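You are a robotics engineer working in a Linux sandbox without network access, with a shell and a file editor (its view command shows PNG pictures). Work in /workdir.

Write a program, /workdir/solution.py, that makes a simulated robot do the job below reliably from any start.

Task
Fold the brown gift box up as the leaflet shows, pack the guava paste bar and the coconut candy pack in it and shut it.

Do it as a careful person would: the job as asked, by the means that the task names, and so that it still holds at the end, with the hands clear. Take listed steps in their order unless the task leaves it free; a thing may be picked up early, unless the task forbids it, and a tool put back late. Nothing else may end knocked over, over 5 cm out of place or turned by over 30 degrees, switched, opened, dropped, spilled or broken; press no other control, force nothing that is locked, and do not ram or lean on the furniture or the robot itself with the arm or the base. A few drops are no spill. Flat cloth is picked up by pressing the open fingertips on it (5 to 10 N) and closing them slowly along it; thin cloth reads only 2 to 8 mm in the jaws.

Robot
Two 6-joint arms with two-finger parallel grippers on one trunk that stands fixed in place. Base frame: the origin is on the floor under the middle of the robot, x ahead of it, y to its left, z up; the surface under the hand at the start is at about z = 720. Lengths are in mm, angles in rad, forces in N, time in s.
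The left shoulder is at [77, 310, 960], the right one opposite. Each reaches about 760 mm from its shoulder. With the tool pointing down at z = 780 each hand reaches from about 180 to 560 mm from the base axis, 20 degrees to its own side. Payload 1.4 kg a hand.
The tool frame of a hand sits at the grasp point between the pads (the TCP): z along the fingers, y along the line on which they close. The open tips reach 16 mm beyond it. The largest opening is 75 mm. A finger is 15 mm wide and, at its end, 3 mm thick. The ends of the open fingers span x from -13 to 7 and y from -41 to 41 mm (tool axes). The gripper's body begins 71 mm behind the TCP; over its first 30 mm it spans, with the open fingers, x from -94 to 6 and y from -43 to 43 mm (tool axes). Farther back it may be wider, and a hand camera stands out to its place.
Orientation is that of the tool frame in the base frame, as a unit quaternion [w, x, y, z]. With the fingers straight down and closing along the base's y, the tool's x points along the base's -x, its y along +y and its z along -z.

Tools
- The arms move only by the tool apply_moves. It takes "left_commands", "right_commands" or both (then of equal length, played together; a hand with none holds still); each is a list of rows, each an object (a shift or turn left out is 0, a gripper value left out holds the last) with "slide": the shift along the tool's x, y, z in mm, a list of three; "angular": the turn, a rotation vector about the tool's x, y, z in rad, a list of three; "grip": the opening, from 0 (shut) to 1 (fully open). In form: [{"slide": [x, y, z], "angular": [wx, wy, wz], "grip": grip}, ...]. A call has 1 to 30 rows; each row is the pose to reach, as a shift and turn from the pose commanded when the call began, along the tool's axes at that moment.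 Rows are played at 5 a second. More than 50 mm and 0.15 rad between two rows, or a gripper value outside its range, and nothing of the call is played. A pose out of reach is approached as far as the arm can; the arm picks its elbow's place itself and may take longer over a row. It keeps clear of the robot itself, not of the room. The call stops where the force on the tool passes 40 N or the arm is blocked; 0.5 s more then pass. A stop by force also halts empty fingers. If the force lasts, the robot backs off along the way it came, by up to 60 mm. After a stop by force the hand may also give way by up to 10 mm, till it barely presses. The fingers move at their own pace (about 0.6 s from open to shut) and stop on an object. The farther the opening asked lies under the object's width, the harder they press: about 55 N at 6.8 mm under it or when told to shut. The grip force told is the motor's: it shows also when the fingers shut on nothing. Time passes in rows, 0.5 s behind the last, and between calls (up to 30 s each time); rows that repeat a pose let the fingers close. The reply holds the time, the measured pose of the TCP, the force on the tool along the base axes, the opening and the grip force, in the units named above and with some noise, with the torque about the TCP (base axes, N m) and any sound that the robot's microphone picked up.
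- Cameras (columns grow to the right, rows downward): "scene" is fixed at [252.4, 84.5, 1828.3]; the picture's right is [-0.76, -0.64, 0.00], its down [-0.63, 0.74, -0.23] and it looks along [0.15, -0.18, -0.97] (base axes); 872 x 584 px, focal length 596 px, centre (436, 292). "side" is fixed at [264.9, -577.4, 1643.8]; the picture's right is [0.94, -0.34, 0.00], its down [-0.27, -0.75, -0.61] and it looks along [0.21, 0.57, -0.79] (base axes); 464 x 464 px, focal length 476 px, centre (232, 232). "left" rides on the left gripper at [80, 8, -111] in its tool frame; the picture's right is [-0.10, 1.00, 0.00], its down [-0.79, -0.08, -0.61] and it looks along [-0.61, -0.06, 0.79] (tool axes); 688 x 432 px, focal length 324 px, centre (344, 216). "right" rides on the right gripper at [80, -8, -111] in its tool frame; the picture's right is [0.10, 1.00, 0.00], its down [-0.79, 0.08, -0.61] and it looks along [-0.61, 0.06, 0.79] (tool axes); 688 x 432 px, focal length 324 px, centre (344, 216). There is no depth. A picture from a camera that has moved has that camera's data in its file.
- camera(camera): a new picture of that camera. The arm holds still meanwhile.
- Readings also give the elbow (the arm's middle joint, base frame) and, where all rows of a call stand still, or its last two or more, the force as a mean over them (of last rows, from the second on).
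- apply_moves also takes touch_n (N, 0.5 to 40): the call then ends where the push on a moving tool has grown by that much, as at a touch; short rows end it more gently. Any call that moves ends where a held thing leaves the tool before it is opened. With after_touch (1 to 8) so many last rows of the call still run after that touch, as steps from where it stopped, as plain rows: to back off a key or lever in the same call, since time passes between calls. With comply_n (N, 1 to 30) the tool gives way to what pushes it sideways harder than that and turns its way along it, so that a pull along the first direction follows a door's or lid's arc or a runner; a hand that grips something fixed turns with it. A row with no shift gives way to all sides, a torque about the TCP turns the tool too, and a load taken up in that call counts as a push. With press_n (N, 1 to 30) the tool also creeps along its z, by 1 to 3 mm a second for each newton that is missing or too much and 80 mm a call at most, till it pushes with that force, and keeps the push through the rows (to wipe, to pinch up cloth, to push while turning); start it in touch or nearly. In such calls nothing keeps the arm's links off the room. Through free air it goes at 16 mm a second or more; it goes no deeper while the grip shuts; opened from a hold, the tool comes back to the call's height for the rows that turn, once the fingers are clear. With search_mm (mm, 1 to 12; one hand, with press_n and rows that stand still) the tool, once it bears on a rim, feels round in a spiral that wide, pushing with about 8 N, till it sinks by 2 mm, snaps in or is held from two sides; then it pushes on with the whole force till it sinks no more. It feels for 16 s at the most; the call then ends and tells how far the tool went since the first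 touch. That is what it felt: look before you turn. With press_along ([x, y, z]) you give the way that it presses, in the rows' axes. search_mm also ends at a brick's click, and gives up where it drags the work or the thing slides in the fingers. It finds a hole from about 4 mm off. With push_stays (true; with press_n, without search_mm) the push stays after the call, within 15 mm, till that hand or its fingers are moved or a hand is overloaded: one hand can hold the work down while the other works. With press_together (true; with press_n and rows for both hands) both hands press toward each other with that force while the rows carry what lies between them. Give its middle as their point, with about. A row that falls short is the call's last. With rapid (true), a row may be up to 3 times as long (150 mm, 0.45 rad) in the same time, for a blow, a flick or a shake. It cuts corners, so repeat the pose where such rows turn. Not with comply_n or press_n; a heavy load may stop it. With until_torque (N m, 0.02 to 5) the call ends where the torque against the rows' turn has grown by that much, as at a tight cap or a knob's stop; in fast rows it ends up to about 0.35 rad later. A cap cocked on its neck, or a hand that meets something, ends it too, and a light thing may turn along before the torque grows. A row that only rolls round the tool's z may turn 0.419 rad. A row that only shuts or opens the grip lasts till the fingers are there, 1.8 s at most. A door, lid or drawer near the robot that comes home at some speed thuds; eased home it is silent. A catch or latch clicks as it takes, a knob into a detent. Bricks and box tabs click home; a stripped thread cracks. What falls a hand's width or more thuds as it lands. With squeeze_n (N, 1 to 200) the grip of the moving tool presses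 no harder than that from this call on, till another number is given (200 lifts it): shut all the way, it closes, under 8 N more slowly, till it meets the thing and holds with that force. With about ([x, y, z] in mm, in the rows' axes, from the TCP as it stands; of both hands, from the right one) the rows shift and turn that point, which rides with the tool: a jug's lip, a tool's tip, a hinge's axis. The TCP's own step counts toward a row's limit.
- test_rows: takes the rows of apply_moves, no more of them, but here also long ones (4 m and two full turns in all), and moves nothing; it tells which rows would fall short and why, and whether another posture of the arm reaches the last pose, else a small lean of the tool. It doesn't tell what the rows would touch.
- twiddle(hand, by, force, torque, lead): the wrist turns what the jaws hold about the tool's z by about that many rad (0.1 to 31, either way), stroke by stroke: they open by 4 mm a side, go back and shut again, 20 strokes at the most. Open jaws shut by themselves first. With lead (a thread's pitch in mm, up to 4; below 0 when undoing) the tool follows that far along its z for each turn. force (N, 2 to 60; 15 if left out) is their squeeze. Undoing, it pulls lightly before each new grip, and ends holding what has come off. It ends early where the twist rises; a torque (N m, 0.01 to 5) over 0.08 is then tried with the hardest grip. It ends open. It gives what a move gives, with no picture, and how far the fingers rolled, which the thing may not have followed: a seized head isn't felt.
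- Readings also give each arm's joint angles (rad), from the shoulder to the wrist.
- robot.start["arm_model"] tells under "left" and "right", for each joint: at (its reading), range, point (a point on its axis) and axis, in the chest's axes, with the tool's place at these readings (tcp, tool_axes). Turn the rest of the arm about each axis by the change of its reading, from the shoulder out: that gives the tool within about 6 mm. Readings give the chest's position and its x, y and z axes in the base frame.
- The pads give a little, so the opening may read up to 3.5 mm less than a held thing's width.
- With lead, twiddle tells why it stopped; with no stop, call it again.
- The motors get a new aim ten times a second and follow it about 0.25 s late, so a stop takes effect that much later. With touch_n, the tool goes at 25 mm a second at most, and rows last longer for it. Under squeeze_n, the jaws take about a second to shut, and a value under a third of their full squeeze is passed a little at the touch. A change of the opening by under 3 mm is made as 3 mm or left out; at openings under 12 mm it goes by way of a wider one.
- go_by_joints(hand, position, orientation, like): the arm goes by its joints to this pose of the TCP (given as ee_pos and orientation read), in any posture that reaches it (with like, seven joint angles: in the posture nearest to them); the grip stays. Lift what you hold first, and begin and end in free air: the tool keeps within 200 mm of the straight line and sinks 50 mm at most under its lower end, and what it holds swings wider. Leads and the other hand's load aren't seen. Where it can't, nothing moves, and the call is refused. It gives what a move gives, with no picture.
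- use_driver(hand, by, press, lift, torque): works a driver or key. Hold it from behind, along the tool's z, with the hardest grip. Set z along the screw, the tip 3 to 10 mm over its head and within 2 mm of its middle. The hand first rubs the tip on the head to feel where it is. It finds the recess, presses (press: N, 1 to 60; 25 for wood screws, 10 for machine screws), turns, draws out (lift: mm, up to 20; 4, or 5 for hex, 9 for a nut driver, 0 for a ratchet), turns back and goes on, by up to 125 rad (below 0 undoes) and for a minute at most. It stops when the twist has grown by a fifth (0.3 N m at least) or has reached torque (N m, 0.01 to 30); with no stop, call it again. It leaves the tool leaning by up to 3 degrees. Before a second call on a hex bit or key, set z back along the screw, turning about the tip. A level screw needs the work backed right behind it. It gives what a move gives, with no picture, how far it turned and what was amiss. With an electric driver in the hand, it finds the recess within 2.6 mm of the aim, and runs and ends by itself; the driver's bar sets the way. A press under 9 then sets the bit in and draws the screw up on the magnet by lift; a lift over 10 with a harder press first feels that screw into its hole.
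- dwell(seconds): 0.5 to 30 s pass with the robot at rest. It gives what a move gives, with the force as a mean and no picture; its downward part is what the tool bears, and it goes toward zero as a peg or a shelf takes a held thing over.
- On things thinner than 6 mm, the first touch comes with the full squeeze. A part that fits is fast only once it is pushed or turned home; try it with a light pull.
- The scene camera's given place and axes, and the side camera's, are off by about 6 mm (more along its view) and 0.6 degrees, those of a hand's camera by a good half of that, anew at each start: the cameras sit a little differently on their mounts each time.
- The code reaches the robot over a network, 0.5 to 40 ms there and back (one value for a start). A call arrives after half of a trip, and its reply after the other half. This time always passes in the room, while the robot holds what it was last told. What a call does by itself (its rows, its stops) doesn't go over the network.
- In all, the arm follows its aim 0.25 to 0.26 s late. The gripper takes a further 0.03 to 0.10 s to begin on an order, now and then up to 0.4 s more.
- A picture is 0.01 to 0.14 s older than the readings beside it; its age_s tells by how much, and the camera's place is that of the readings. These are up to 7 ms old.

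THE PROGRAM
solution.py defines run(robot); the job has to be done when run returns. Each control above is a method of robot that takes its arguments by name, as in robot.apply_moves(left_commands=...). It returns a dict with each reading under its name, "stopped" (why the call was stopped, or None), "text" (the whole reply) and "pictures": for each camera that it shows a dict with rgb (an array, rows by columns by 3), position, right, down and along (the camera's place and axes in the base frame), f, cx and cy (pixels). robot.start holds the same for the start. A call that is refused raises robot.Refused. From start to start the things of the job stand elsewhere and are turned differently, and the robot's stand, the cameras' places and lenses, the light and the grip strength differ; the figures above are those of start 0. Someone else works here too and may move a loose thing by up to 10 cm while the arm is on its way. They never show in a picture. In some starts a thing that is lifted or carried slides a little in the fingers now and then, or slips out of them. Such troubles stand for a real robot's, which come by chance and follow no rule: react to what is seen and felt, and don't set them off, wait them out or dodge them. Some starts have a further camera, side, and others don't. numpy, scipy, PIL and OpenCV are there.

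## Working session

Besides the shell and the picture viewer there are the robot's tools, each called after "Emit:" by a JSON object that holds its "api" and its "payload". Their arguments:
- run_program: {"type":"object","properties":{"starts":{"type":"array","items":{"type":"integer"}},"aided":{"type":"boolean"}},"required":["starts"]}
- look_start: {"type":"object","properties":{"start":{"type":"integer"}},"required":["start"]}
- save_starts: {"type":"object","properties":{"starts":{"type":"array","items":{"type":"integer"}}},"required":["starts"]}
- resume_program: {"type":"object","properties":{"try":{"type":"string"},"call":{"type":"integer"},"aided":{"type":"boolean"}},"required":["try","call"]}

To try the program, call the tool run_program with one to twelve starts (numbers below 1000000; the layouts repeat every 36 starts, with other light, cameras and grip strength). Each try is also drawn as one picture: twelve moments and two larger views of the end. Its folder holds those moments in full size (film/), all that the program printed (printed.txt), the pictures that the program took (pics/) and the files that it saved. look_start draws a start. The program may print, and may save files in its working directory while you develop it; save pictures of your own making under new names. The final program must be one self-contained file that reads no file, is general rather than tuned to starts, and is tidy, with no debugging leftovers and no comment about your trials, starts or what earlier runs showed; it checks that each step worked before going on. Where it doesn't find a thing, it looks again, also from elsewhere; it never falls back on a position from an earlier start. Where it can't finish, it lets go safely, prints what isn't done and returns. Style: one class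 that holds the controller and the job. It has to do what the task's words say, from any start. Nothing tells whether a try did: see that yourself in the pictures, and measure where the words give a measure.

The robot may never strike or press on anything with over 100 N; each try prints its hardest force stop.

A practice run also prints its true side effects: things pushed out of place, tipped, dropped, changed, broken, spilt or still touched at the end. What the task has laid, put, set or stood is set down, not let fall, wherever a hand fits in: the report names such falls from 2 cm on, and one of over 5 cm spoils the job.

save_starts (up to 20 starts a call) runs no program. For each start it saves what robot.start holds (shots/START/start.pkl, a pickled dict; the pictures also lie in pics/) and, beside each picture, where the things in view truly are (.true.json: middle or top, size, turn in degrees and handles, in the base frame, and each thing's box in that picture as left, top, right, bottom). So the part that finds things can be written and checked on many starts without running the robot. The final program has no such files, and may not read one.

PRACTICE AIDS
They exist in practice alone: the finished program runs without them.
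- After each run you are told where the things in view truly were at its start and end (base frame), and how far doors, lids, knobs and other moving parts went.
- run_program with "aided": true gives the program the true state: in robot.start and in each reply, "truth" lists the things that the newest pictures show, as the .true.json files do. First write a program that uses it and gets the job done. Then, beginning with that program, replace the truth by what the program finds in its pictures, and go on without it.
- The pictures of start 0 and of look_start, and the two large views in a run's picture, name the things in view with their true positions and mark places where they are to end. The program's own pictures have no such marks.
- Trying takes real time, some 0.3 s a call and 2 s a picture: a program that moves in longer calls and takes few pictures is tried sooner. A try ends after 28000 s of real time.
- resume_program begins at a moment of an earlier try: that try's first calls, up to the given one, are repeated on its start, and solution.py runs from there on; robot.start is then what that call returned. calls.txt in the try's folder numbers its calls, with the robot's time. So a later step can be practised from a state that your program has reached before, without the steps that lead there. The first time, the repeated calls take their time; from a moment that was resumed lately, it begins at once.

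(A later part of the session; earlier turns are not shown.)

View /workdir/v/ov0.png

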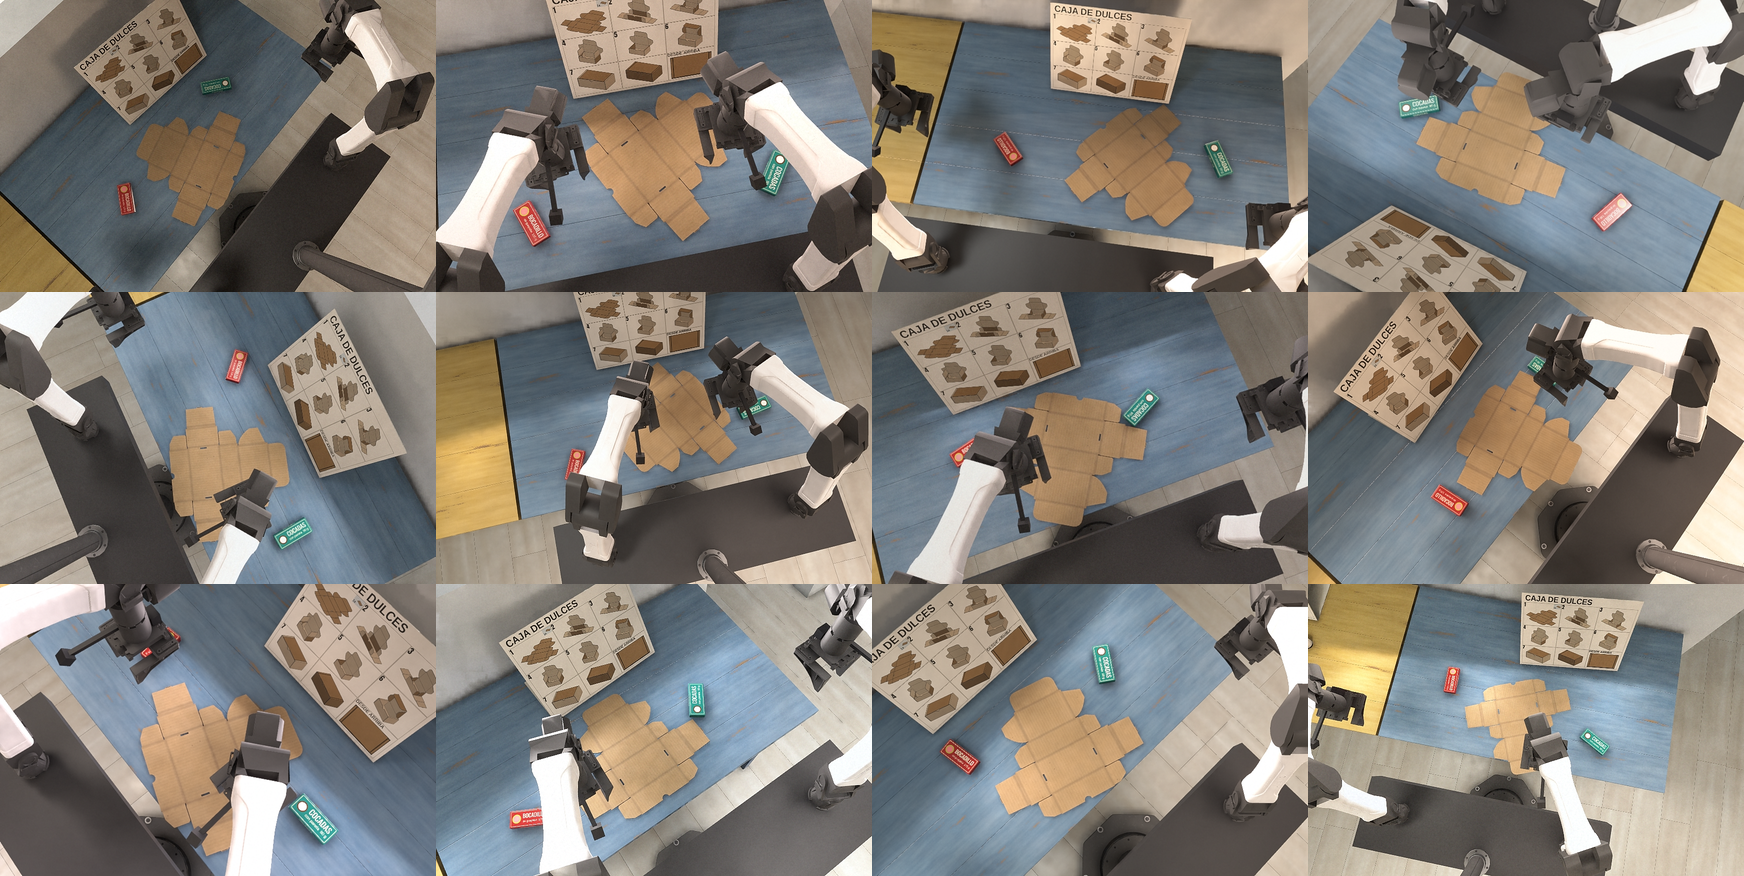

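View /workdir/v/ov1.png

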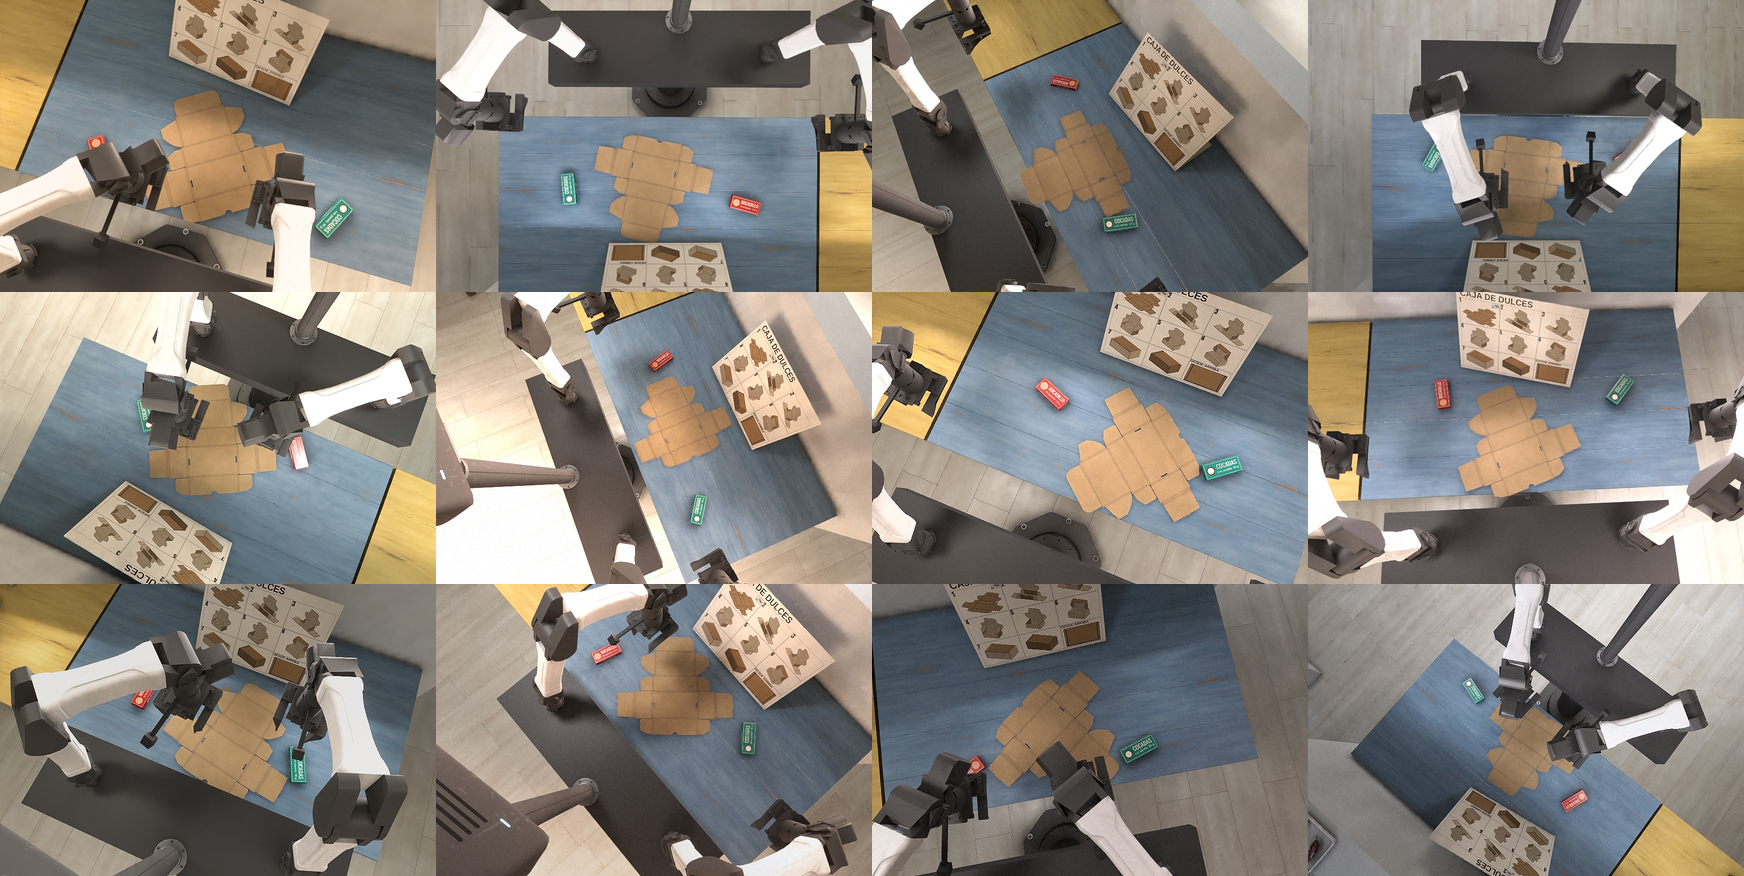

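View /workdir/v/ov2.png

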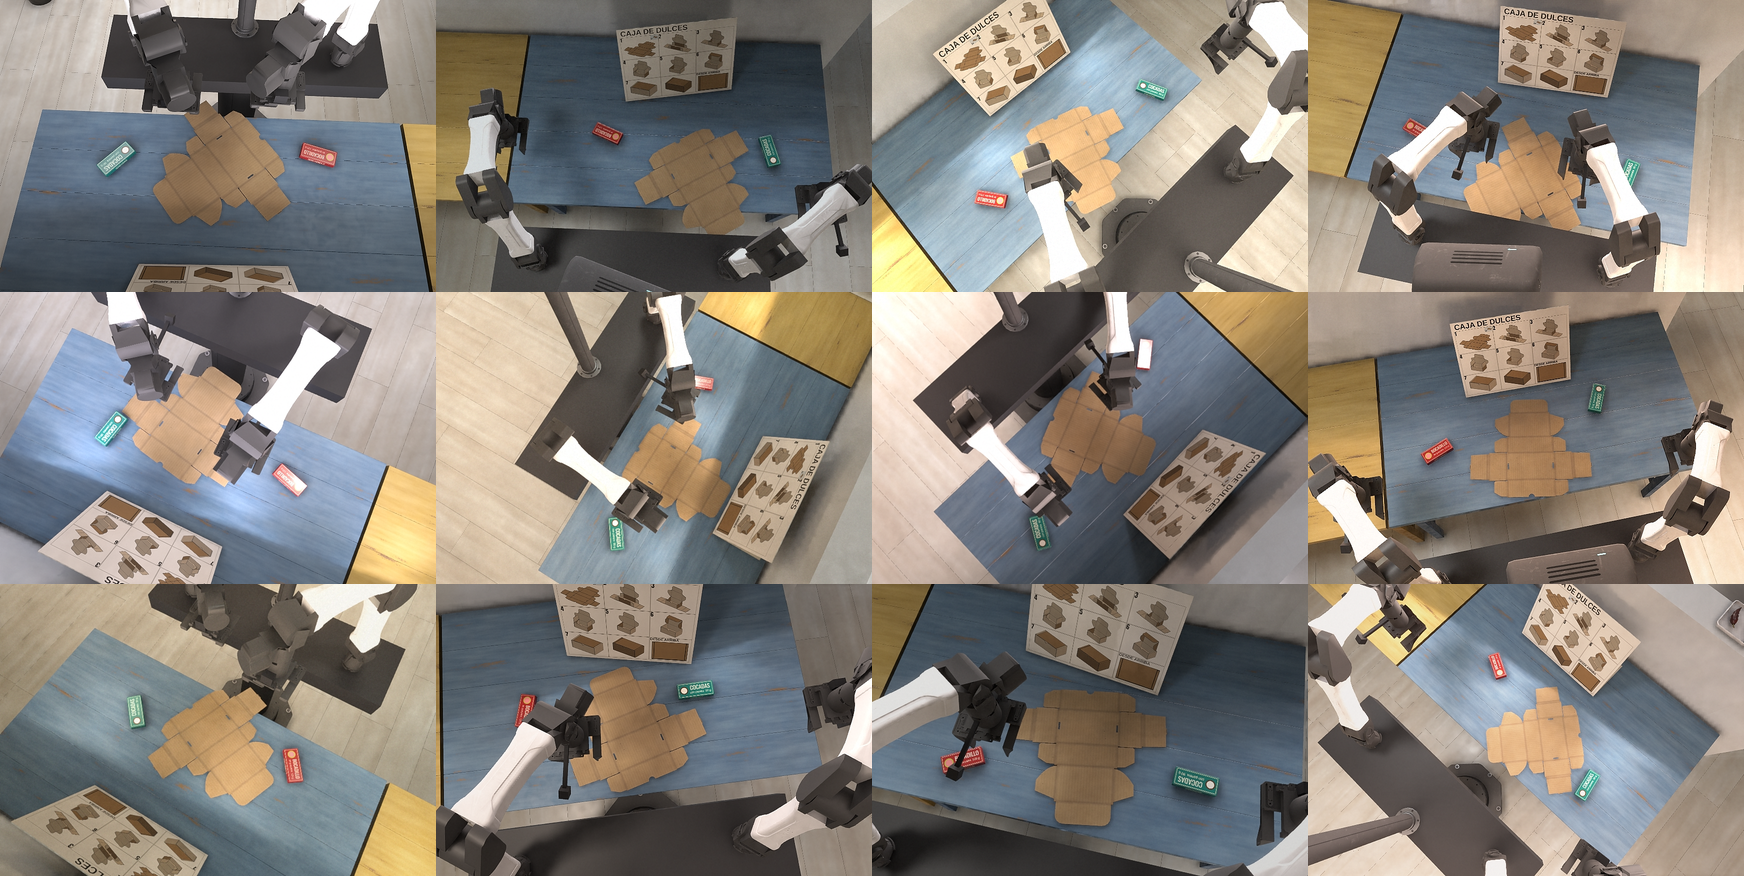

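View /workdir/v/leaf.png

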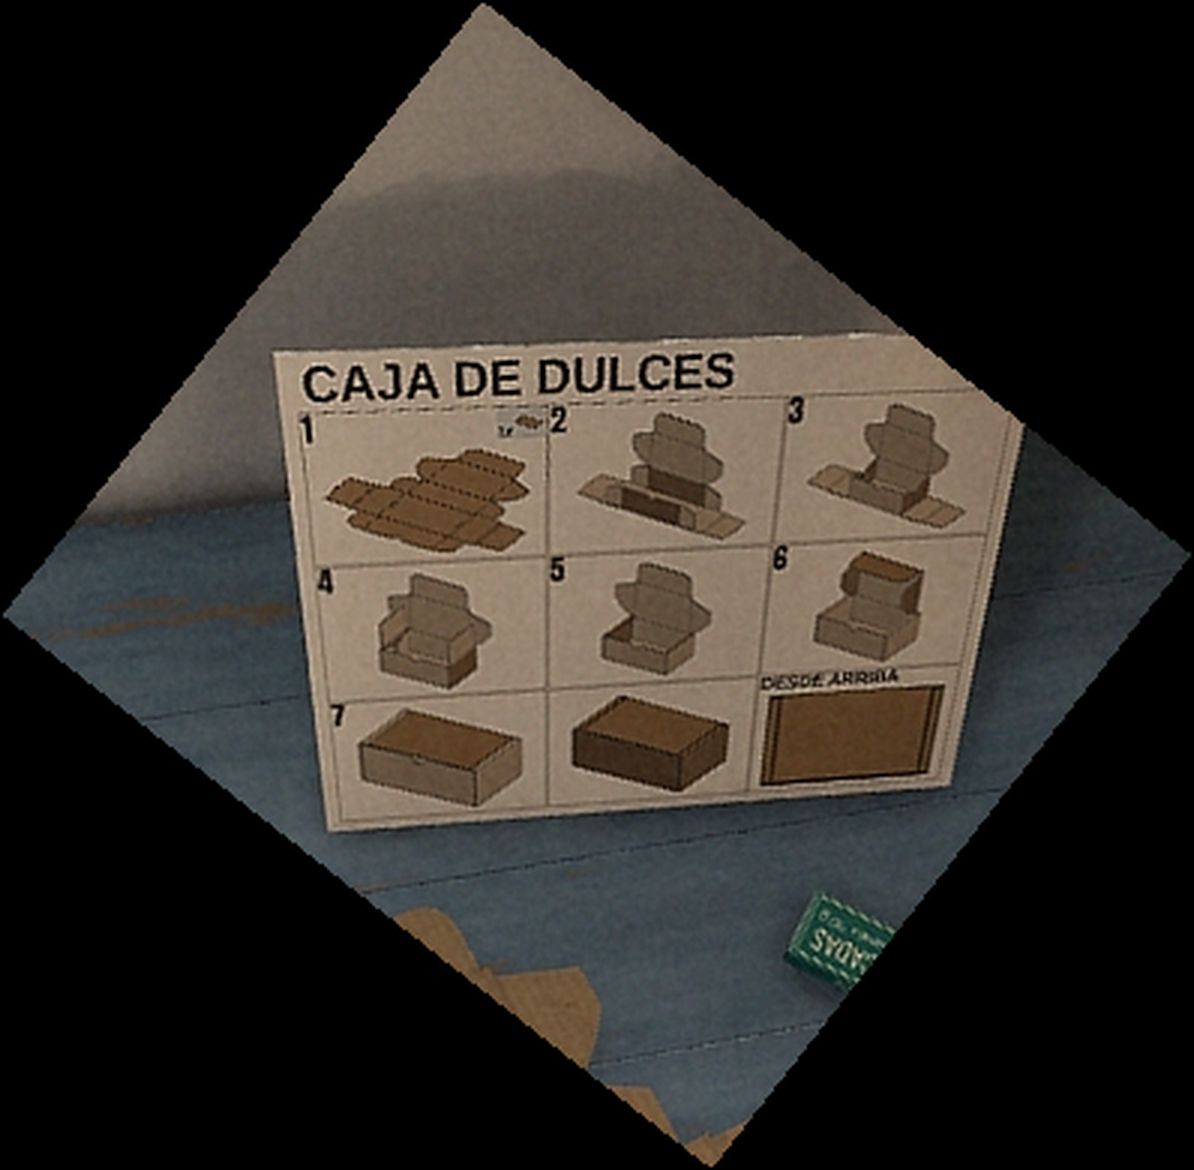

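```bash
cd /workdir; cat > util.py <<'E'
import json,glob,pickle,numpy as np,cv2
from PIL import Image
def start(s): return pickle.load(open(f'/workdir/shots/{s}/start.pkl','rb'))
def truth(s):
    things={}
    for f in glob.glob(f'/workdir/shots/{s}/pics/*.true.json'):
        for t in json.load(open(f))['things']: things.setdefault(t['name'],t)
    return things
def proj(p,P):
    d=np.asarray(P,float)-p['position']
    z=d@p['along']
    return np.stack([p['cx']+p['f']*(d@p['right'])/z,p['cy']+p['f']*(d@p['down'])/z],-1)
def rect(p,c,yaw,z,xr,yr,k):
    xs=np.arange(xr[0],xr[1],1/k); ys=np.arange(yr[1],yr[0],-1/k)
    X,Y=np.meshgrid(xs,ys); a=np.radians(yaw)
    P=np.stack([c[0]+X*np.cos(a)-Y*np.sin(a),c[1]+X*np.sin(a)+Y*np.cos(a),0*X+z],-1)
    uv=proj(p,P).astype(np.float32)
    return cv2.remap(p['rgb'],uv[...,0]-.5,uv[...,1]-.5,cv2.INTER_CUBIC)
E
python3 -c "
from util import *
ims=[]
ref=None
for s in [10,18,31,2,13,19,25,0,35,21,32]:
    t=truth(s)['brown gift box']; p=start(s)['pictures']['scene']
    im=rect(p,t['centre'],t['yaw'],723,(-240,240),(-130,280),3).astype(np.float32)
    g=im[...,0]-im[...,2]; g=cv2.GaussianBlur(g,(0,0),2)
    if ref is None: ref=g
    else:
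        M=np.eye(2,3,dtype=np.float32)
        mask=np.zeros(g.shape,np.uint8); mask[:]=1
        try:
            cc,M=cv2.findTransformECC(np.clip(ref,-20,40),np.clip(g,-20,40),M,cv2.MOTION_AFFINE,(3,100,1e-5),mask,5)
        except Exception as e: print(s,'fail'); continue
        print(s,cc,M.round(3).tolist())
        im=cv2.warpAffine(im,M,g.shape[::-1],flags=cv2.INTER_LINEAR|cv2.WARP_INVERSE_MAP)
    ims.append(im/im[700:900,600:800].mean()*140)
m=np.median(ims,0).clip(0,255).astype(np.uint8)
np.save('v/blank.npy',m)
for x in range(-240,240,20):
    cv2.line(m,((x+240)*3,0),((x+240)*3,12),(255,255,0)); cv2.putText(m,str(x),((x+240)*3,25),0,.4,(255,255,0))
for y in range(-120,280,20):
    cv2.line(m,(0,(280-y)*3),(12,(280-y)*3),(255,255,0)); cv2.putText(m,str(y),(14,(280-y)*3+4),0,.4,(255,255,0))
Image.fromarray(m).save('v/blank.png')
im=Image.fromarray(start(33)['pictures']['scene']['rgb']).crop((230,0,560,180))
im.resize((im.width*4,im.height*4),Image.LANCZOS).save('v/leaf.png')
"
python3 - <<'E'
import sys; sys.path.insert(0,'/workdir')
from util import *
seen=set()
for s in range(36):
    T=truth(s); b=T['brown gift box']; a=np.radians(b['yaw']); R=np.array([[np.cos(a),np.sin(a),0],[-np.sin(a),np.cos(a),0],[0,0,1]])
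    for n,t in T.items():
        if 'pivot' in t and n not in seen:
            seen.add(n); c=np.array(b['centre'])
            print(s,n,'c',(R@(t['centre']-c)).round(0),'piv',(R@(t['pivot']-c)).round(0),'ax',(R@t['axis']).round(1),'h',[(R@(h-c)).round(0) for h in t.get('handles',[])],t['now'],t['shut_open'])
        elif n not in seen: seen.add(n); print(s,t)
E
```

```text
18 0.8425357072606698 [[1.0049999952316284, 0.006000000052154064, -18.430999755859375], [-0.010999999940395355, 1.0019999742507935, 40.93899917602539]]
31 0.979107267224046 [[1.0099999904632568, -0.003000000026077032, -15.138999938964844], [0.003000000026077032, 1.0089999437332153, -0.14800000190734863]]
2 0.8344462670147191 [[1.0069999694824219, 0.014000000432133675, 2.1549999713897705], [-0.007000000216066837, 1.003999948501587, 52.35900115966797]]
13 0.9129666977473232 [[1.0089999437332153, 0.004000000189989805, 10.208999633789062], [-0.00800000037997961, 1.003000020980835, 8.0]]
19 0.8849728610265909 [[1.0130000114440918, 0.0020000000949949026, 7.519000053405762], [-0.0, 1.0069999694824219, 43.95899963378906]]
25 0.8864868372688217 [[0.9990000128746033, 0.003000000026077032, 8.928999900817871], [-0.004999999888241291, 0.9929999709129333, 36.00400161743164]]
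0 0.8613104366516866 [[1.003999948501587, 0.014999999664723873, 5.789999961853027], [-0.020999999716877937, 1.003000020980835, 9.03499984741211]]
35 0.8231730287051151 [[1.0110000371932983, 0.003000000026077032, 4.125999927520752], [-0.004999999888241291, 1.0099999904632568, -1.63100004196167]]
21 0.8073603853152609 [[1.003999948501587, -0.004999999888241291, 32.555999755859375], [0.00800000037997961, 1.0019999742507935, 18.591999053955078]]
32 0.8538292903350343 [[1.0119999647140503, -0.0010000000474974513, -26.301000595092773], [-0.00800000037997961, 1.0080000162124634, 65.32099914550781]]
0 {'name': 'brown gift box', 'centre': [388.0, -30.0, 721.0], 'size': [176.0, 103.0, 3.0], 'yaw': -74.0, 'tilt': 0, 'foot_top_z': [720.0, 723.0], 'box': [162, 247, 244, 325]}
0 {'name': 'guava paste bar', 'centre': [537.0, 252.0, 730.0], 'size': [110.0, 48.0, 20.0], 'yaw': 142.0, 'tilt': 0, 'foot_top_z': [720.0, 740.0], 'box': [201, 167, 246, 193]}
0 {'name': 'brown gift box inside', 'top': [392.0, -29.0, 723.0], 'size': [132.0, 76.0], 'yaw': -74.0}
0 {'name': 'coconut candy pack', 'centre': [570.0, -299.0, 729.0], 'size': [118.0, 50.0, 18.0], 'yaw': 52.0, 'tilt': 0, 'foot_top_z': [720.0, 738.0], 'box': [310, 333, 347, 397]}
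0 brown gift box left inner wall c [-189.   -1.    0.] piv [-158.   -2.    0.] ax [-0.  1.  0.] h [array([-212.,   -2.,    0.])] -0.0 [90.0, 0.0]
0 brown gift box right inner wall c [189.   1.   0.] piv [158.   0.   0.] ax [ 0. -1.  0.] h [array([212.,   0.,   0.])] -0.0 [90.0, 0.0]
0 brown gift box right front ear c [108. -81.   0.] piv [ 85. -84.   0.] ax [ 0. -1.  0.] h [array([125., -77.,   0.])] -0.0 [90.0, 0.0]
0 brown gift box right wall top c [155.   0.   0.] piv [151.   0.   0.] ax [ 0. -1.  0.] h [] -0.0 [90.0, 0.0]
0 brown gift box left wall top c [-154.   -2.    0.] piv [-151.   -1.    0.] ax [-0.  1.  0.] h [] -0.0 [90.0, 0.0]
1 brown gift box front wall c [  0. -83.   0.] piv [  1. -51.   0.] ax [-1. -0.  0.] h [] 0.0 [90.0, 0.0]
1 brown gift box right back ear c [107.  82.   0.] piv [84. 84.  0.] ax [ 0. -1.  0.] h [array([124.,  79.,   0.])] 0.0 [90.0, 0.0]
1 brown gift box right lid wing c [ 99. 165.   0.] piv [ 76. 164.   0.] ax [ 0. -1.  0.] h [array([122., 175.,   0.])] 0.0 [90.0, 0.0]
1 brown gift box left front ear c [-107.  -82.    0.] piv [-84. -84.   0.] ax [-0.  1.  0.] h [array([-124.,  -79.,    0.])] -0.0 [90.0, 0.0]
1 brown gift box right outer wall c [119.   1.   0.] piv [89.  0.  0.] ax [ 0. -1.  0.] h [] -0.0 [90.0, 0.0]
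1 brown gift box back wall c [-1. 83.  0.] piv [-1. 51.  0.] ax [1. 0. 0.] h [] -0.0 [90.0, 0.0]
1 brown gift box lid c [ -1. 165.   0.] piv [ -1. 115.   0.] ax [1. 0. 0.] h [] -0.0 [90.0, 0.0]
1 brown gift box left outer wall c [-119.   -1.    0.] piv [-89.  -0.   0.] ax [-0.  1.  0.] h [] -0.0 [90.0, 0.0]
1 brown gift box tuck flap c [ -2. 243.   0.] piv [ -2. 214.   0.] ax [1. 0. 0.] h [array([ -2., 262.,   0.])] -0.0 [90.0, 0.0]
2 brown gift box left lid wing c [-100.  164.    0.] piv [-77. 163.   0.] ax [0. 1. 0.] h [array([-124.,  174.,    0.])] 0.0 [90.0, 0.0]
2 brown gift box left back ear c [-108.   82.    0.] piv [-86.  84.   0.] ax [0. 1. 0.] h [array([-125.,   78.,    0.])] 0.0 [90.0, 0.0]
```

View /workdir/v/blank.png

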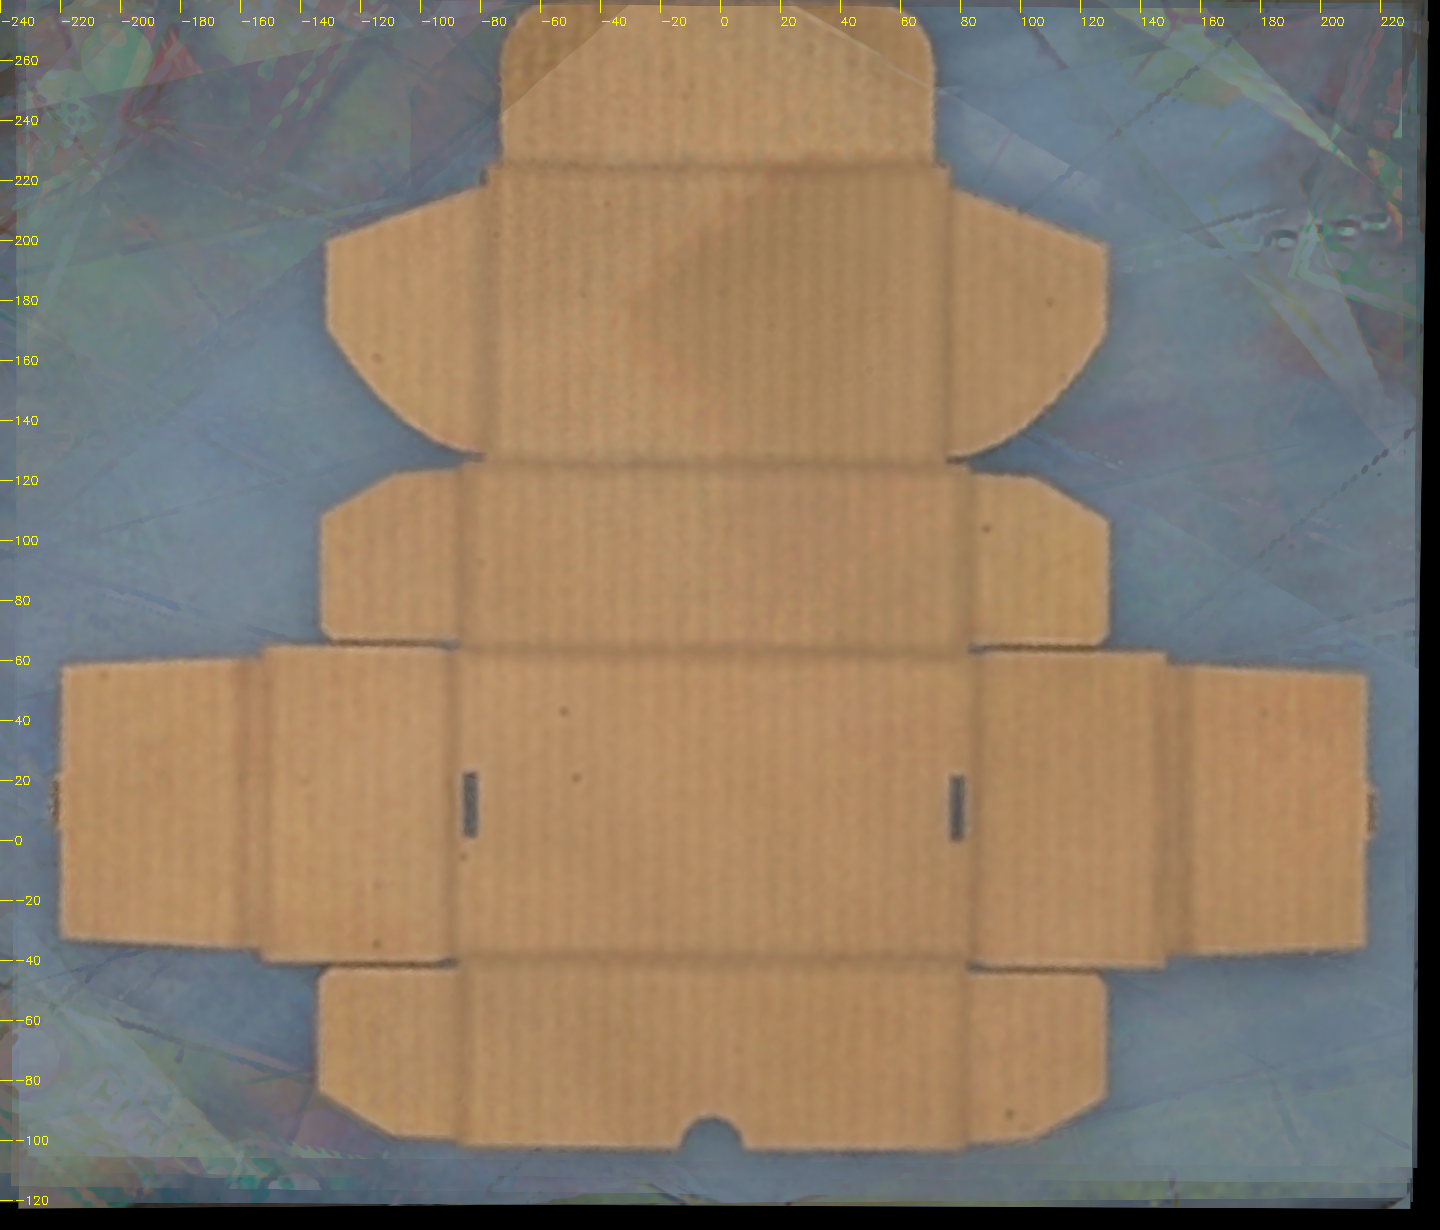

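View /workdir/v/leaf.png

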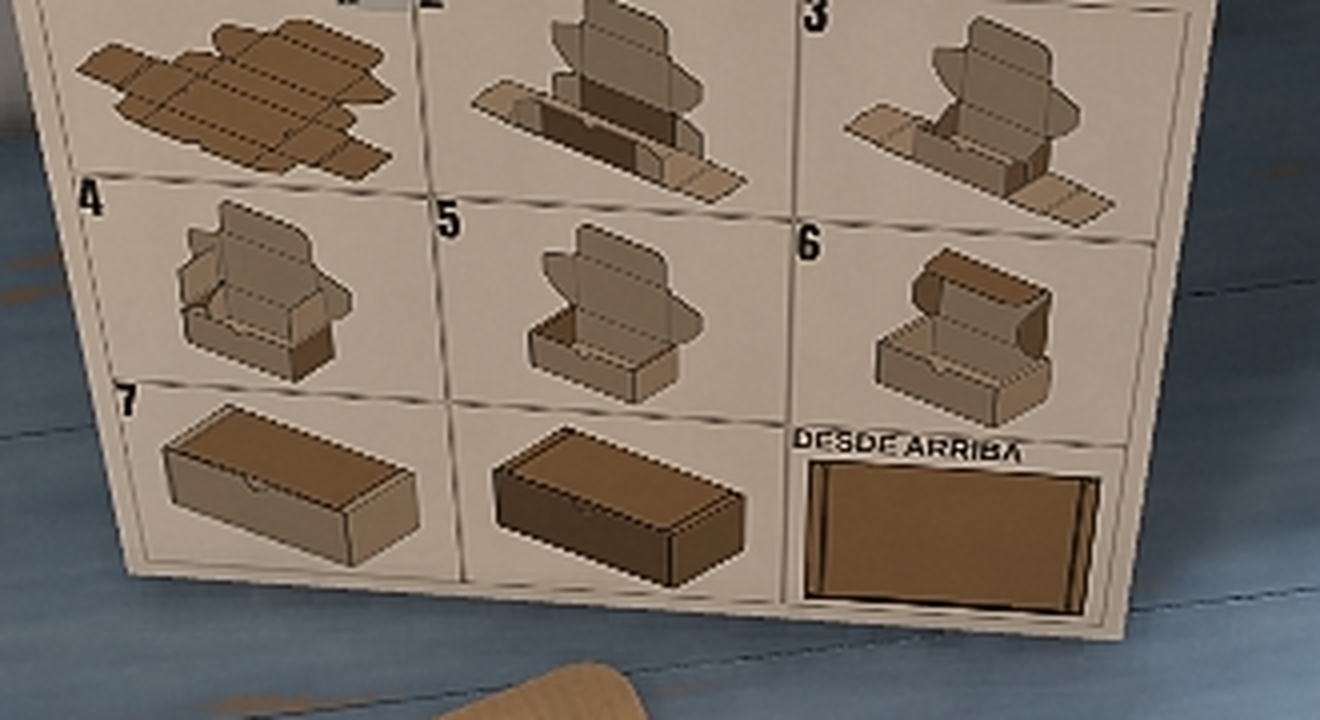

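```bash
cd /workdir; python3 -c "import mujoco; print(mujoco.__version__)"; python3 -c "import numba" 2>&1 | tail -1
cat > solution.py <<'E'
import numpy as np, time, os, sys
from scipy.spatial.transform import Rotation as Rot
def Rq(q): return Rot.from_quat([q[1],q[2],q[3],q[0]]).as_matrix()
def run(robot):
    print(os.getcwd(), os.listdir('.'), os.path.exists('/workdir/util.py'), sys.version)
    print([a for a in dir(robot) if not a.startswith('_')])
    print(robot.start['truth'])
    t=time.time()
    r=robot.apply_moves(left_commands=[{"slide":[-10*i,-20*i,10*i]} for i in range(1,11)],right_commands=[{"slide":[-10*i,5*i,10*i]} for i in range(1,11)])
    print(time.time()-t, r['text'], list(r), list(r['pictures']))
    t=time.time()
    r=robot.dwell(seconds=1)
    print(time.time()-t, r['text'], list(r))
    t=time.time()
    r=robot.camera(camera='scene')
    print(time.time()-t, r['text'], list(r), r.get('truth'))
    t=time.time()
    r=robot.test_rows(left_commands=[{"slide":[-600,0,0]}])
    print(time.time()-t, r)
    t=time.time()
    r=robot.apply_moves(left_commands=[{"slide":[0,0,10*i],"grip":0} for i in range(1,26)],touch_n=8)
    print(time.time()-t, r['text'])
    r=robot.apply_moves(left_commands=[{"slide":[0,0,0]} for i in range(1,4)])
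    print(time.time()-t, r['text'])
    r=robot.apply_moves(left_commands=[{"slide":[0,0,-10*i]} for i in range(1,4)])
    print(time.time()-t, r['text'])
    r=robot.camera(camera='left')
    r=robot.camera(camera='side')
E
```

```text
3.10.0
ModuleNotFoundError: No module named 'numba'
```

Emit:
{"api": "run_program", "payload": {"starts": [9], "aided": true}}

```text
start 9: the program ran to its end; ended at 8 s after 9 calls; force stops 0; side effects: none; picture: runs/003_start9/film.png
truly, at the start (base frame, mm): brown gift box middle [420.0, 13.0, 721.0], turned -90.0 degrees; guava paste bar middle [476.0, 371.0, 730.0], turned -117.0 degrees; brown gift box inside top [424.0, 13.0, 723.0], turned -90.0 degrees; coconut candy pack middle [514.0, -255.0, 729.0], turned -34.0 degrees; brown gift box left inner wall middle [419.0, 202.0, 721.0], turned to -0.0 degrees (shut 90.0, open 0.0); brown gift box left wall top middle [419.0, 168.0, 721.0], turned to -0.0 degrees (shut 90.0, open 0.0); brown gift box left front ear middle [338.0, 120.0, 721.0], turned to -0.0 degrees (shut 90.0, open 0.0); brown gift box left outer wall middle [419.0, 133.0, 721.0], turned to -0.0 degrees (shut 90.0, open 0.0); brown gift box left back ear middle [501.0, 121.0, 721.0], turned to 0.0 degrees (shut 90.0, open 0.0); brown gift box front wall middle [337.0, 13.0, 721.0], turned to 0.0 degrees (shut 90.0, open 0.0); brown gift box back wall middle [503.0, 14.0, 721.0], turned to -0.0 degrees (shut 90.0, open 0.0); brown gift box left lid wing middle [584.0, 115.0, 721.0], turned to 0.0 degrees (shut 90.0, open 0.0); brown gift box right front ear middle [339.0, -95.0, 721.0], turned to -0.0 degrees (shut 90.0, open 0.0); brown gift box lid middle [585.0, 14.0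, 721.0], turned to -0.0 degrees (shut 90.0, open 0.0); brown gift box right outer wall middle [421.0, -107.0, 721.0], turned to -0.0 degrees (shut 90.0, open 0.0); brown gift box right back ear middle [502.0, -94.0, 721.0], turned to 0.0 degrees (shut 90.0, open 0.0)
truly, at the end (base frame, mm): brown gift box middle [420.0, 13.0, 721.0], turned -90.0 degrees; guava paste bar middle [476.0, 371.0, 730.0], turned -117.0 degrees; brown gift box inside top [424.0, 13.0, 723.0], turned -90.0 degrees; coconut candy pack middle [514.0, -255.0, 729.0], turned -34.0 degrees; brown gift box back wall middle [503.0, 14.0, 721.0], turned to -0.0 degrees (shut 90.0, open 0.0); brown gift box right back ear middle [502.0, -94.0, 721.0], turned to 0.0 degrees (shut 90.0, open 0.0); brown gift box lid middle [585.0, 14.0, 721.0], turned to -0.0 degrees (shut 90.0, open 0.0); brown gift box right outer wall middle [421.0, -107.0, 721.0], turned to -0.0 degrees (shut 90.0, open 0.0); brown gift box left back ear middle [501.0, 121.0, 721.0], turned to 0.0 degrees (shut 90.0, open 0.0); brown gift box front wall middle [337.0, 13.0, 721.0], turned to 0.0 degrees (shut 90.0, open 0.0); brown gift box right lid wing middle [585.0, -86.0, 721.0], turned to 0.0 degrees (shut 90.0, open 0.0); brown gift box left outer wall middle [419.0, 133.0, 721.0], turned to -0.0 degrees (shut 90.0, open 0.0); brown gift box right wall top middle [421.0, -142.0, 721.0], turned to -0.0 degrees (shut 90.0, open 0.0); brown gift box left lid wing middle [584.0, 115.0, 721.0], turned to 0.0 degrees (shut 90.0, open 0.0); brown gift box right front ear middle [339.0, -95.0, 721.0], turned to -0.0 degrees (shut 90.0, open 0.0); brown gift box right inner wall middle [422.0, -176.0, 721.0], turned to -0.0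 degrees (shut 90.0, open 0.0)
truly, parts that move: brown gift box left inner wall turns from 90 (shut) to 0 (open) degrees: -0 at the start, -0 to -0 on the way, -0 at the end; brown gift box left wall top turns from 90 (shut) to 0 (open) degrees: -0 at the start, -0 to -0 on the way, -0 at the end; brown gift box left front ear turns from 90 (shut) to 0 (open) degrees: -0 at the start, -0 to -0 on the way, -0 at the end; brown gift box left outer wall turns from 90 (shut) to 0 (open) degrees: -0 at the start, -0 to -0 on the way, -0 at the end; brown gift box left back ear turns from 90 (shut) to 0 (open) degrees: 0 at the start, 0 to 0 on the way, 0 at the end; brown gift box front wall turns from 90 (shut) to 0 (open) degrees: 0 at the start, 0 to 0 on the way, 0 at the end; brown gift box back wall turns from 90 (shut) to 0 (open) degrees: -0 at the start, -0 to -0 on the way, -0 at the end; brown gift box left lid wing turns from 90 (shut) to 0 (open) degrees: 0 at the start, 0 to 0 on the way, 0 at the end
 [0.086, -0.001, 0.994, -0.062]
left_ft_force: [8.6, -5.7, -2.3]
left_moment: [0.01, 0.07, -0.05]
left_width: 0.0
left_grasp_force: 40.6
left_joint angles: [0.606, 1.223, 0.0, 0.487, 1.218, 1.567, 0.609]
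left_elbow: [280.1, 147.1, 1050.1]
right_ee_pos: [369.6, -398.3, 915.0]
right_orientation: [0.001, 0.0, 1.0, -0.003]
right_ft_force: [-0.4, 0.0, -0.5]
right_moment: [0.02, 0.02, -0.02]
right_width: 75.1
right_grasp_force: 0.2
right_joint angles: [-0.269, 0.384, 0.0, 1.623, 1.129, 1.578, -0.269]
right_elbow: [175.1, -332.1, 1205.0]
left joints allow a turn about the tool's z of: [0.175, -1.396]
chest position: [0.0, -0.1, 960.1]
chest axes: [[1.0, 0.0, -0.0001], [0.0, 1.0, 0.0], [0.0001, 0.0, 1.0]]
stopped in row 1 (left hand): the force on the tool changed by as much as was asked; the commanded pose now lies on the row's line, as far along as the tool got
1.4777181148529053 time: 6.5
left_ee_pos: [481.0, -24.6, 824.8]
left_orientation: [0.076, 0.0, 0.996, -0.055]
left_ft_force: [8.8, -6.1, -0.8]
left_mean force: [6.61, -4.6, -0.96]
left_moment: [0.03, 0.09, 0.01]
left_width: 0.0
left_grasp_force: 40.8
left_joint angles: [0.607, 1.248, 0.0, 0.471, 1.236, 1.567, 0.609]
left_elbow: [282.1, 146.0, 1043.9]
right_ee_pos: [369.6, -398.3, 915.0]
right_orientation: [0.001, 0.0, 1.0, -0.003]
right_ft_force: [0.7, 0.6, 0.1]
right_mean force: [-0.31, -0.07, 0.13]
right_moment: [0.01, 0.02, 0.02]
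right_width: 75.1
right_grasp_force: 0.2
right_joint angles: [-0.269, 0.384, 0.0, 1.623, 1.129, 1.578, -0.269]
right_elbow: [175.1, -332.1, 1205.0]
left joints allow a turn about the tool's z of: [0.175, -1.396]
chest position: [0.0, -0.1, 960.1]
chest axes: [[1.0, 0.0, 0.0], [0.0, 1.0, 0.0], [0.0, 0.0, 1.0]]
2.3498566150665283 time: 7.7
left_ee_pos: [481.8, -24.4, 861.2]
left_orientation: [0.093, -0.001, 0.993, -0.067]
left_ft_force: [-20.1, 14.4, -4.9]
left_moment: [-0.19, -0.25, 0.0]
left_width: 0.0
left_grasp_force: 41.1
left_joint angles: [0.607, 1.173, 0.0, 0.475, 1.265, 1.567, 0.609]
left_elbow: [276.1, 150.1, 1061.9]
right_ee_pos: [369.6, -398.3, 915.0]
right_orientation: [0.001, 0.0, 1.0, -0.003]
right_ft_force: [-0.2, -0.2, -0.9]
right_moment: [-0.01, -0.06, 0.0]
right_width: 75.1
right_grasp_force: 0.0
right_joint angles: [-0.269, 0.384, 0.0, 1.623, 1.129, 1.578, -0.269]
right_elbow: [175.1, -332.1, 1205.0]
left joints allow a turn about the tool's z of: [0.0, -1.396]
chest position: [0.0, -0.1, 960.1]
chest axes: [[1.0, 0.0, 0.0], [0.0, 1.0, 0.0], [0.0, 0.0, 1.0]]
```

```bash
cd /workdir; ls -R runs | head -50; cut -c1-700 runs/003_start9/printed.txt | grep -v '^right_\|^chest' | head -60; cat runs/003_start9/calls.txt | cut -c1-200
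```

```text
runs:
003_start9

runs/003_start9:
calls.txt
film
film.png
pics
printed.txt
solution.py

runs/003_start9/film:
00_0s.png
01_0s.png
02_0s.png
03_4s.png
04_4s.png
05_4s.png
06_4s.png
07_4s.png
08_4s.png
09_8s.png
10_8s.png
11_8s.png

runs/003_start9/pics:
000_left.json
000_left.png
000_right.json
000_right.png
000_scene.json
000_scene.png
000_side.json
000_side.png
003_scene.json
003_scene.png
008_left.json
008_left.png
009_side.json
009_side.png
/workdir/runs/003_start9 ['.link', 'solution.py', 'printed.txt', 'pics'] True 3.13.15 (main, Aug  5 2026, 12:25:43) [GCC 15.3.0]
['Refused', 'start']
[{'name': 'brown gift box', 'centre': [420.0, 13.0, 721.0], 'size': [176.0, 103.0, 3.0], 'yaw': -90.0, 'tilt': 0, 'foot_top_z': [720.0, 723.0]}, {'name': 'guava paste bar', 'centre': [476.0, 371.0, 730.0], 'size': [110.0, 48.0, 20.0], 'yaw': -117.0, 'tilt': 0, 'foot_top_z': [720.0, 740.0]}, {'name': 'brown gift box inside', 'top': [424.0, 13.0, 723.0], 'size': [132.0, 76.0], 'yaw': -90.0}, {'name': 'coconut candy pack', 'centre': [514.0, -255.0, 729.0], 'size': [118.0, 50.0, 18.0], 'yaw': -34.0, 'tilt': 0, 'foot_top_z': [720.0, 738.0]}, {'name': 'brown gift box left inner wall', 'centre': [419.0, 202.0, 721.0], 'handles': [[419.0, 225.0, 721.0]], 'moves': 'turns', 'axis': [1.0, 0.01, 0.0], '
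1.7617254257202148 time: 2.6
left_ee_pos: [475.6, -22.3, 871.1]
left_orientation: [0.082, 0.001, 0.995, -0.061]
left_ft_force: [-7.8, 5.2, -2.5]
left_moment: [-0.64, -0.85, -0.03]
left_width: 75.1
left_grasp_force: 0.0
left_joint angles: [0.609, 1.199, 0.0, 0.38, 1.356, 1.564, 0.609]
left_elbow: [277.9, 147.8, 1056.0]
left hand out of reach, approached as far as the arm can: row 10 (row 10: joint 4 at its end (1 is at the shoulder); short by 14.0 mm and 0.0 rad)
left joints allow a turn about the tool's z of: [0.0, -1.396]
right joints allow a turn about the tool's z of: [2.443, -1.745]
0.9703681468963623 time: 4.1
left_ee_pos: [502.0, -40.6, 873.2]
left_orientation: [0.136, 0.001, 0.986, -0.099]
left_ft_force: [-9.4, 6.3, -3.6]
left_mean force: [-8.27, 6.27, -3.85]
left_moment: [-1.12, -1.58, -0.04]
left_width: 75.1
left_grasp_force: 0.2
left_joint angles: [0.609, 1.203, 0.0, 0.38, 1.22, 1.564, 0.609]
left_elbow: [278.1, 147.9, 1055.1]
0.9471633434295654 taken ['stopped', 'text', 'taken', 'truth', 'pictures'] [{'name': 'brown gift box', 'centre': [420.0, 13.0, 721.0], 'size': [176.0, 103.0, 3.0], 'yaw': -90.0, 'tilt': 0, 'foot_top_z': [720.0, 723.0]}, {'name': 'guava paste bar', 'centre': [476.0, 371.0, 730.0], 'size': [110.0, 48.0, 20.0], 'yaw': -117.0, 'tilt': 0, 'foot_top_z': [720.0, 740.0]}, {'name': 'brown gift box inside', 'top': [424.0, 13.0, 723.0], 'size': [132.0, 76.0], 'yaw': -90.0}, {'name': 'coconut candy pack', 'centre': [514.0, -255.0, 729.0], 'size': [118.0, 50.0, 18.0], 'yaw': -34.0, 'tilt': 0, 'foot_top_z': [720.0, 738.0]}, {'name': 'brown gift box back wall', 'centre': [503.0, 14.0, 721.0], 'moves': 'tur
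0.13089895248413086 {'stopped': None, 'text': 'left hand would fall short: row 1 (row 1: joint 4 at its end (1 is at the shoulder); short by 599.0 mm and 0.0 rad; no clear posture reaches the last pose from here)', 'left hand would fall short': 'row 1 (row 1: joint 4 at its end (1 is at the shoulder); short by 599.0 mm and 0.0 rad; no clear posture reaches the last pose from here)', 'truth': [{'name': 'brown gift box', 'centre': [420.0, 13.0, 721.0], 'size': [176.0, 103.0, 3.0], 'yaw': -90.0, 'tilt': 0, 'foot_top_z': [720.0, 723.0]}, {'name': 'guava paste bar', 'centre': [476.0, 371.0, 730.0], 'size': [110.0, 48.0, 20.0], 'yaw': -117.0, 'tilt': 0, 'foot_top_z': [720.0, 740.0]}, {'name': 'bro
0.7351903915405273 time: 5.3
left_ee_pos: [484.4, -25.8, 832.3]
left_orientation: [0.086, -0.001, 0.994, -0.062]
left_ft_force: [8.6, -5.7, -2.3]
left_moment: [0.01, 0.07, -0.05]
left_width: 0.0
left_grasp_force: 40.6
left_joint angles: [0.606, 1.223, 0.0, 0.487, 1.218, 1.567, 0.609]
left_elbow: [280.1, 147.1, 1050.1]
left joints allow a turn about the tool's z of: [0.175, -1.396]
stopped in row 1 (left hand): the force on the tool changed by as much as was asked; the commanded pose now lies on the row's line, as far along as the tool got
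1.4777181148529053 time: 6.5
left_ee_pos: [481.0, -24.6, 824.8]
left_orientation: [0.076, 0.0, 0.996, -0.055]
left_ft_force: [8.8, -6.1, -0.8]
left_mean force: [6.61, -4.6, -0.96]
left_moment: [0.03, 0.09, 0.01]
left_width: 0.0
left_grasp_force: 40.8
left_joint angles: [0.607, 1.248, 0.0, 0.471, 1.236, 1.567, 0.609]
left_elbow: [282.1, 146.0, 1043.9]
left joints allow a turn about the tool's z of: [0.175, -1.396]
2.3498566150665283 time: 7.7
left_ee_pos: [481.8, -24.4, 861.2]
left_orientation: [0.093, -0.001, 0.993, -0.067]
left_ft_force: [-20.1, 14.4, -4.9]
left_moment: [-0.19, -0.25, 0.0]
left_width: 0.0
left_grasp_force: 41.1
left_joint angles: [0.607, 1.173, 0.0, 0.475, 1.265, 1.567, 0.609]
left_elbow: [276.1, 150.1, 1061.9]
left joints allow a turn about the tool's z of: [0.0, -1.396]
1 2.6 s apply_moves
2 4.1 s dwell
3 4.2 s camera
4 4.2 s test_rows
5 5.3 s apply_moves
6 6.5 s apply_moves
7 7.7 s apply_moves
8 7.8 s camera
9 7.8 s camera
```

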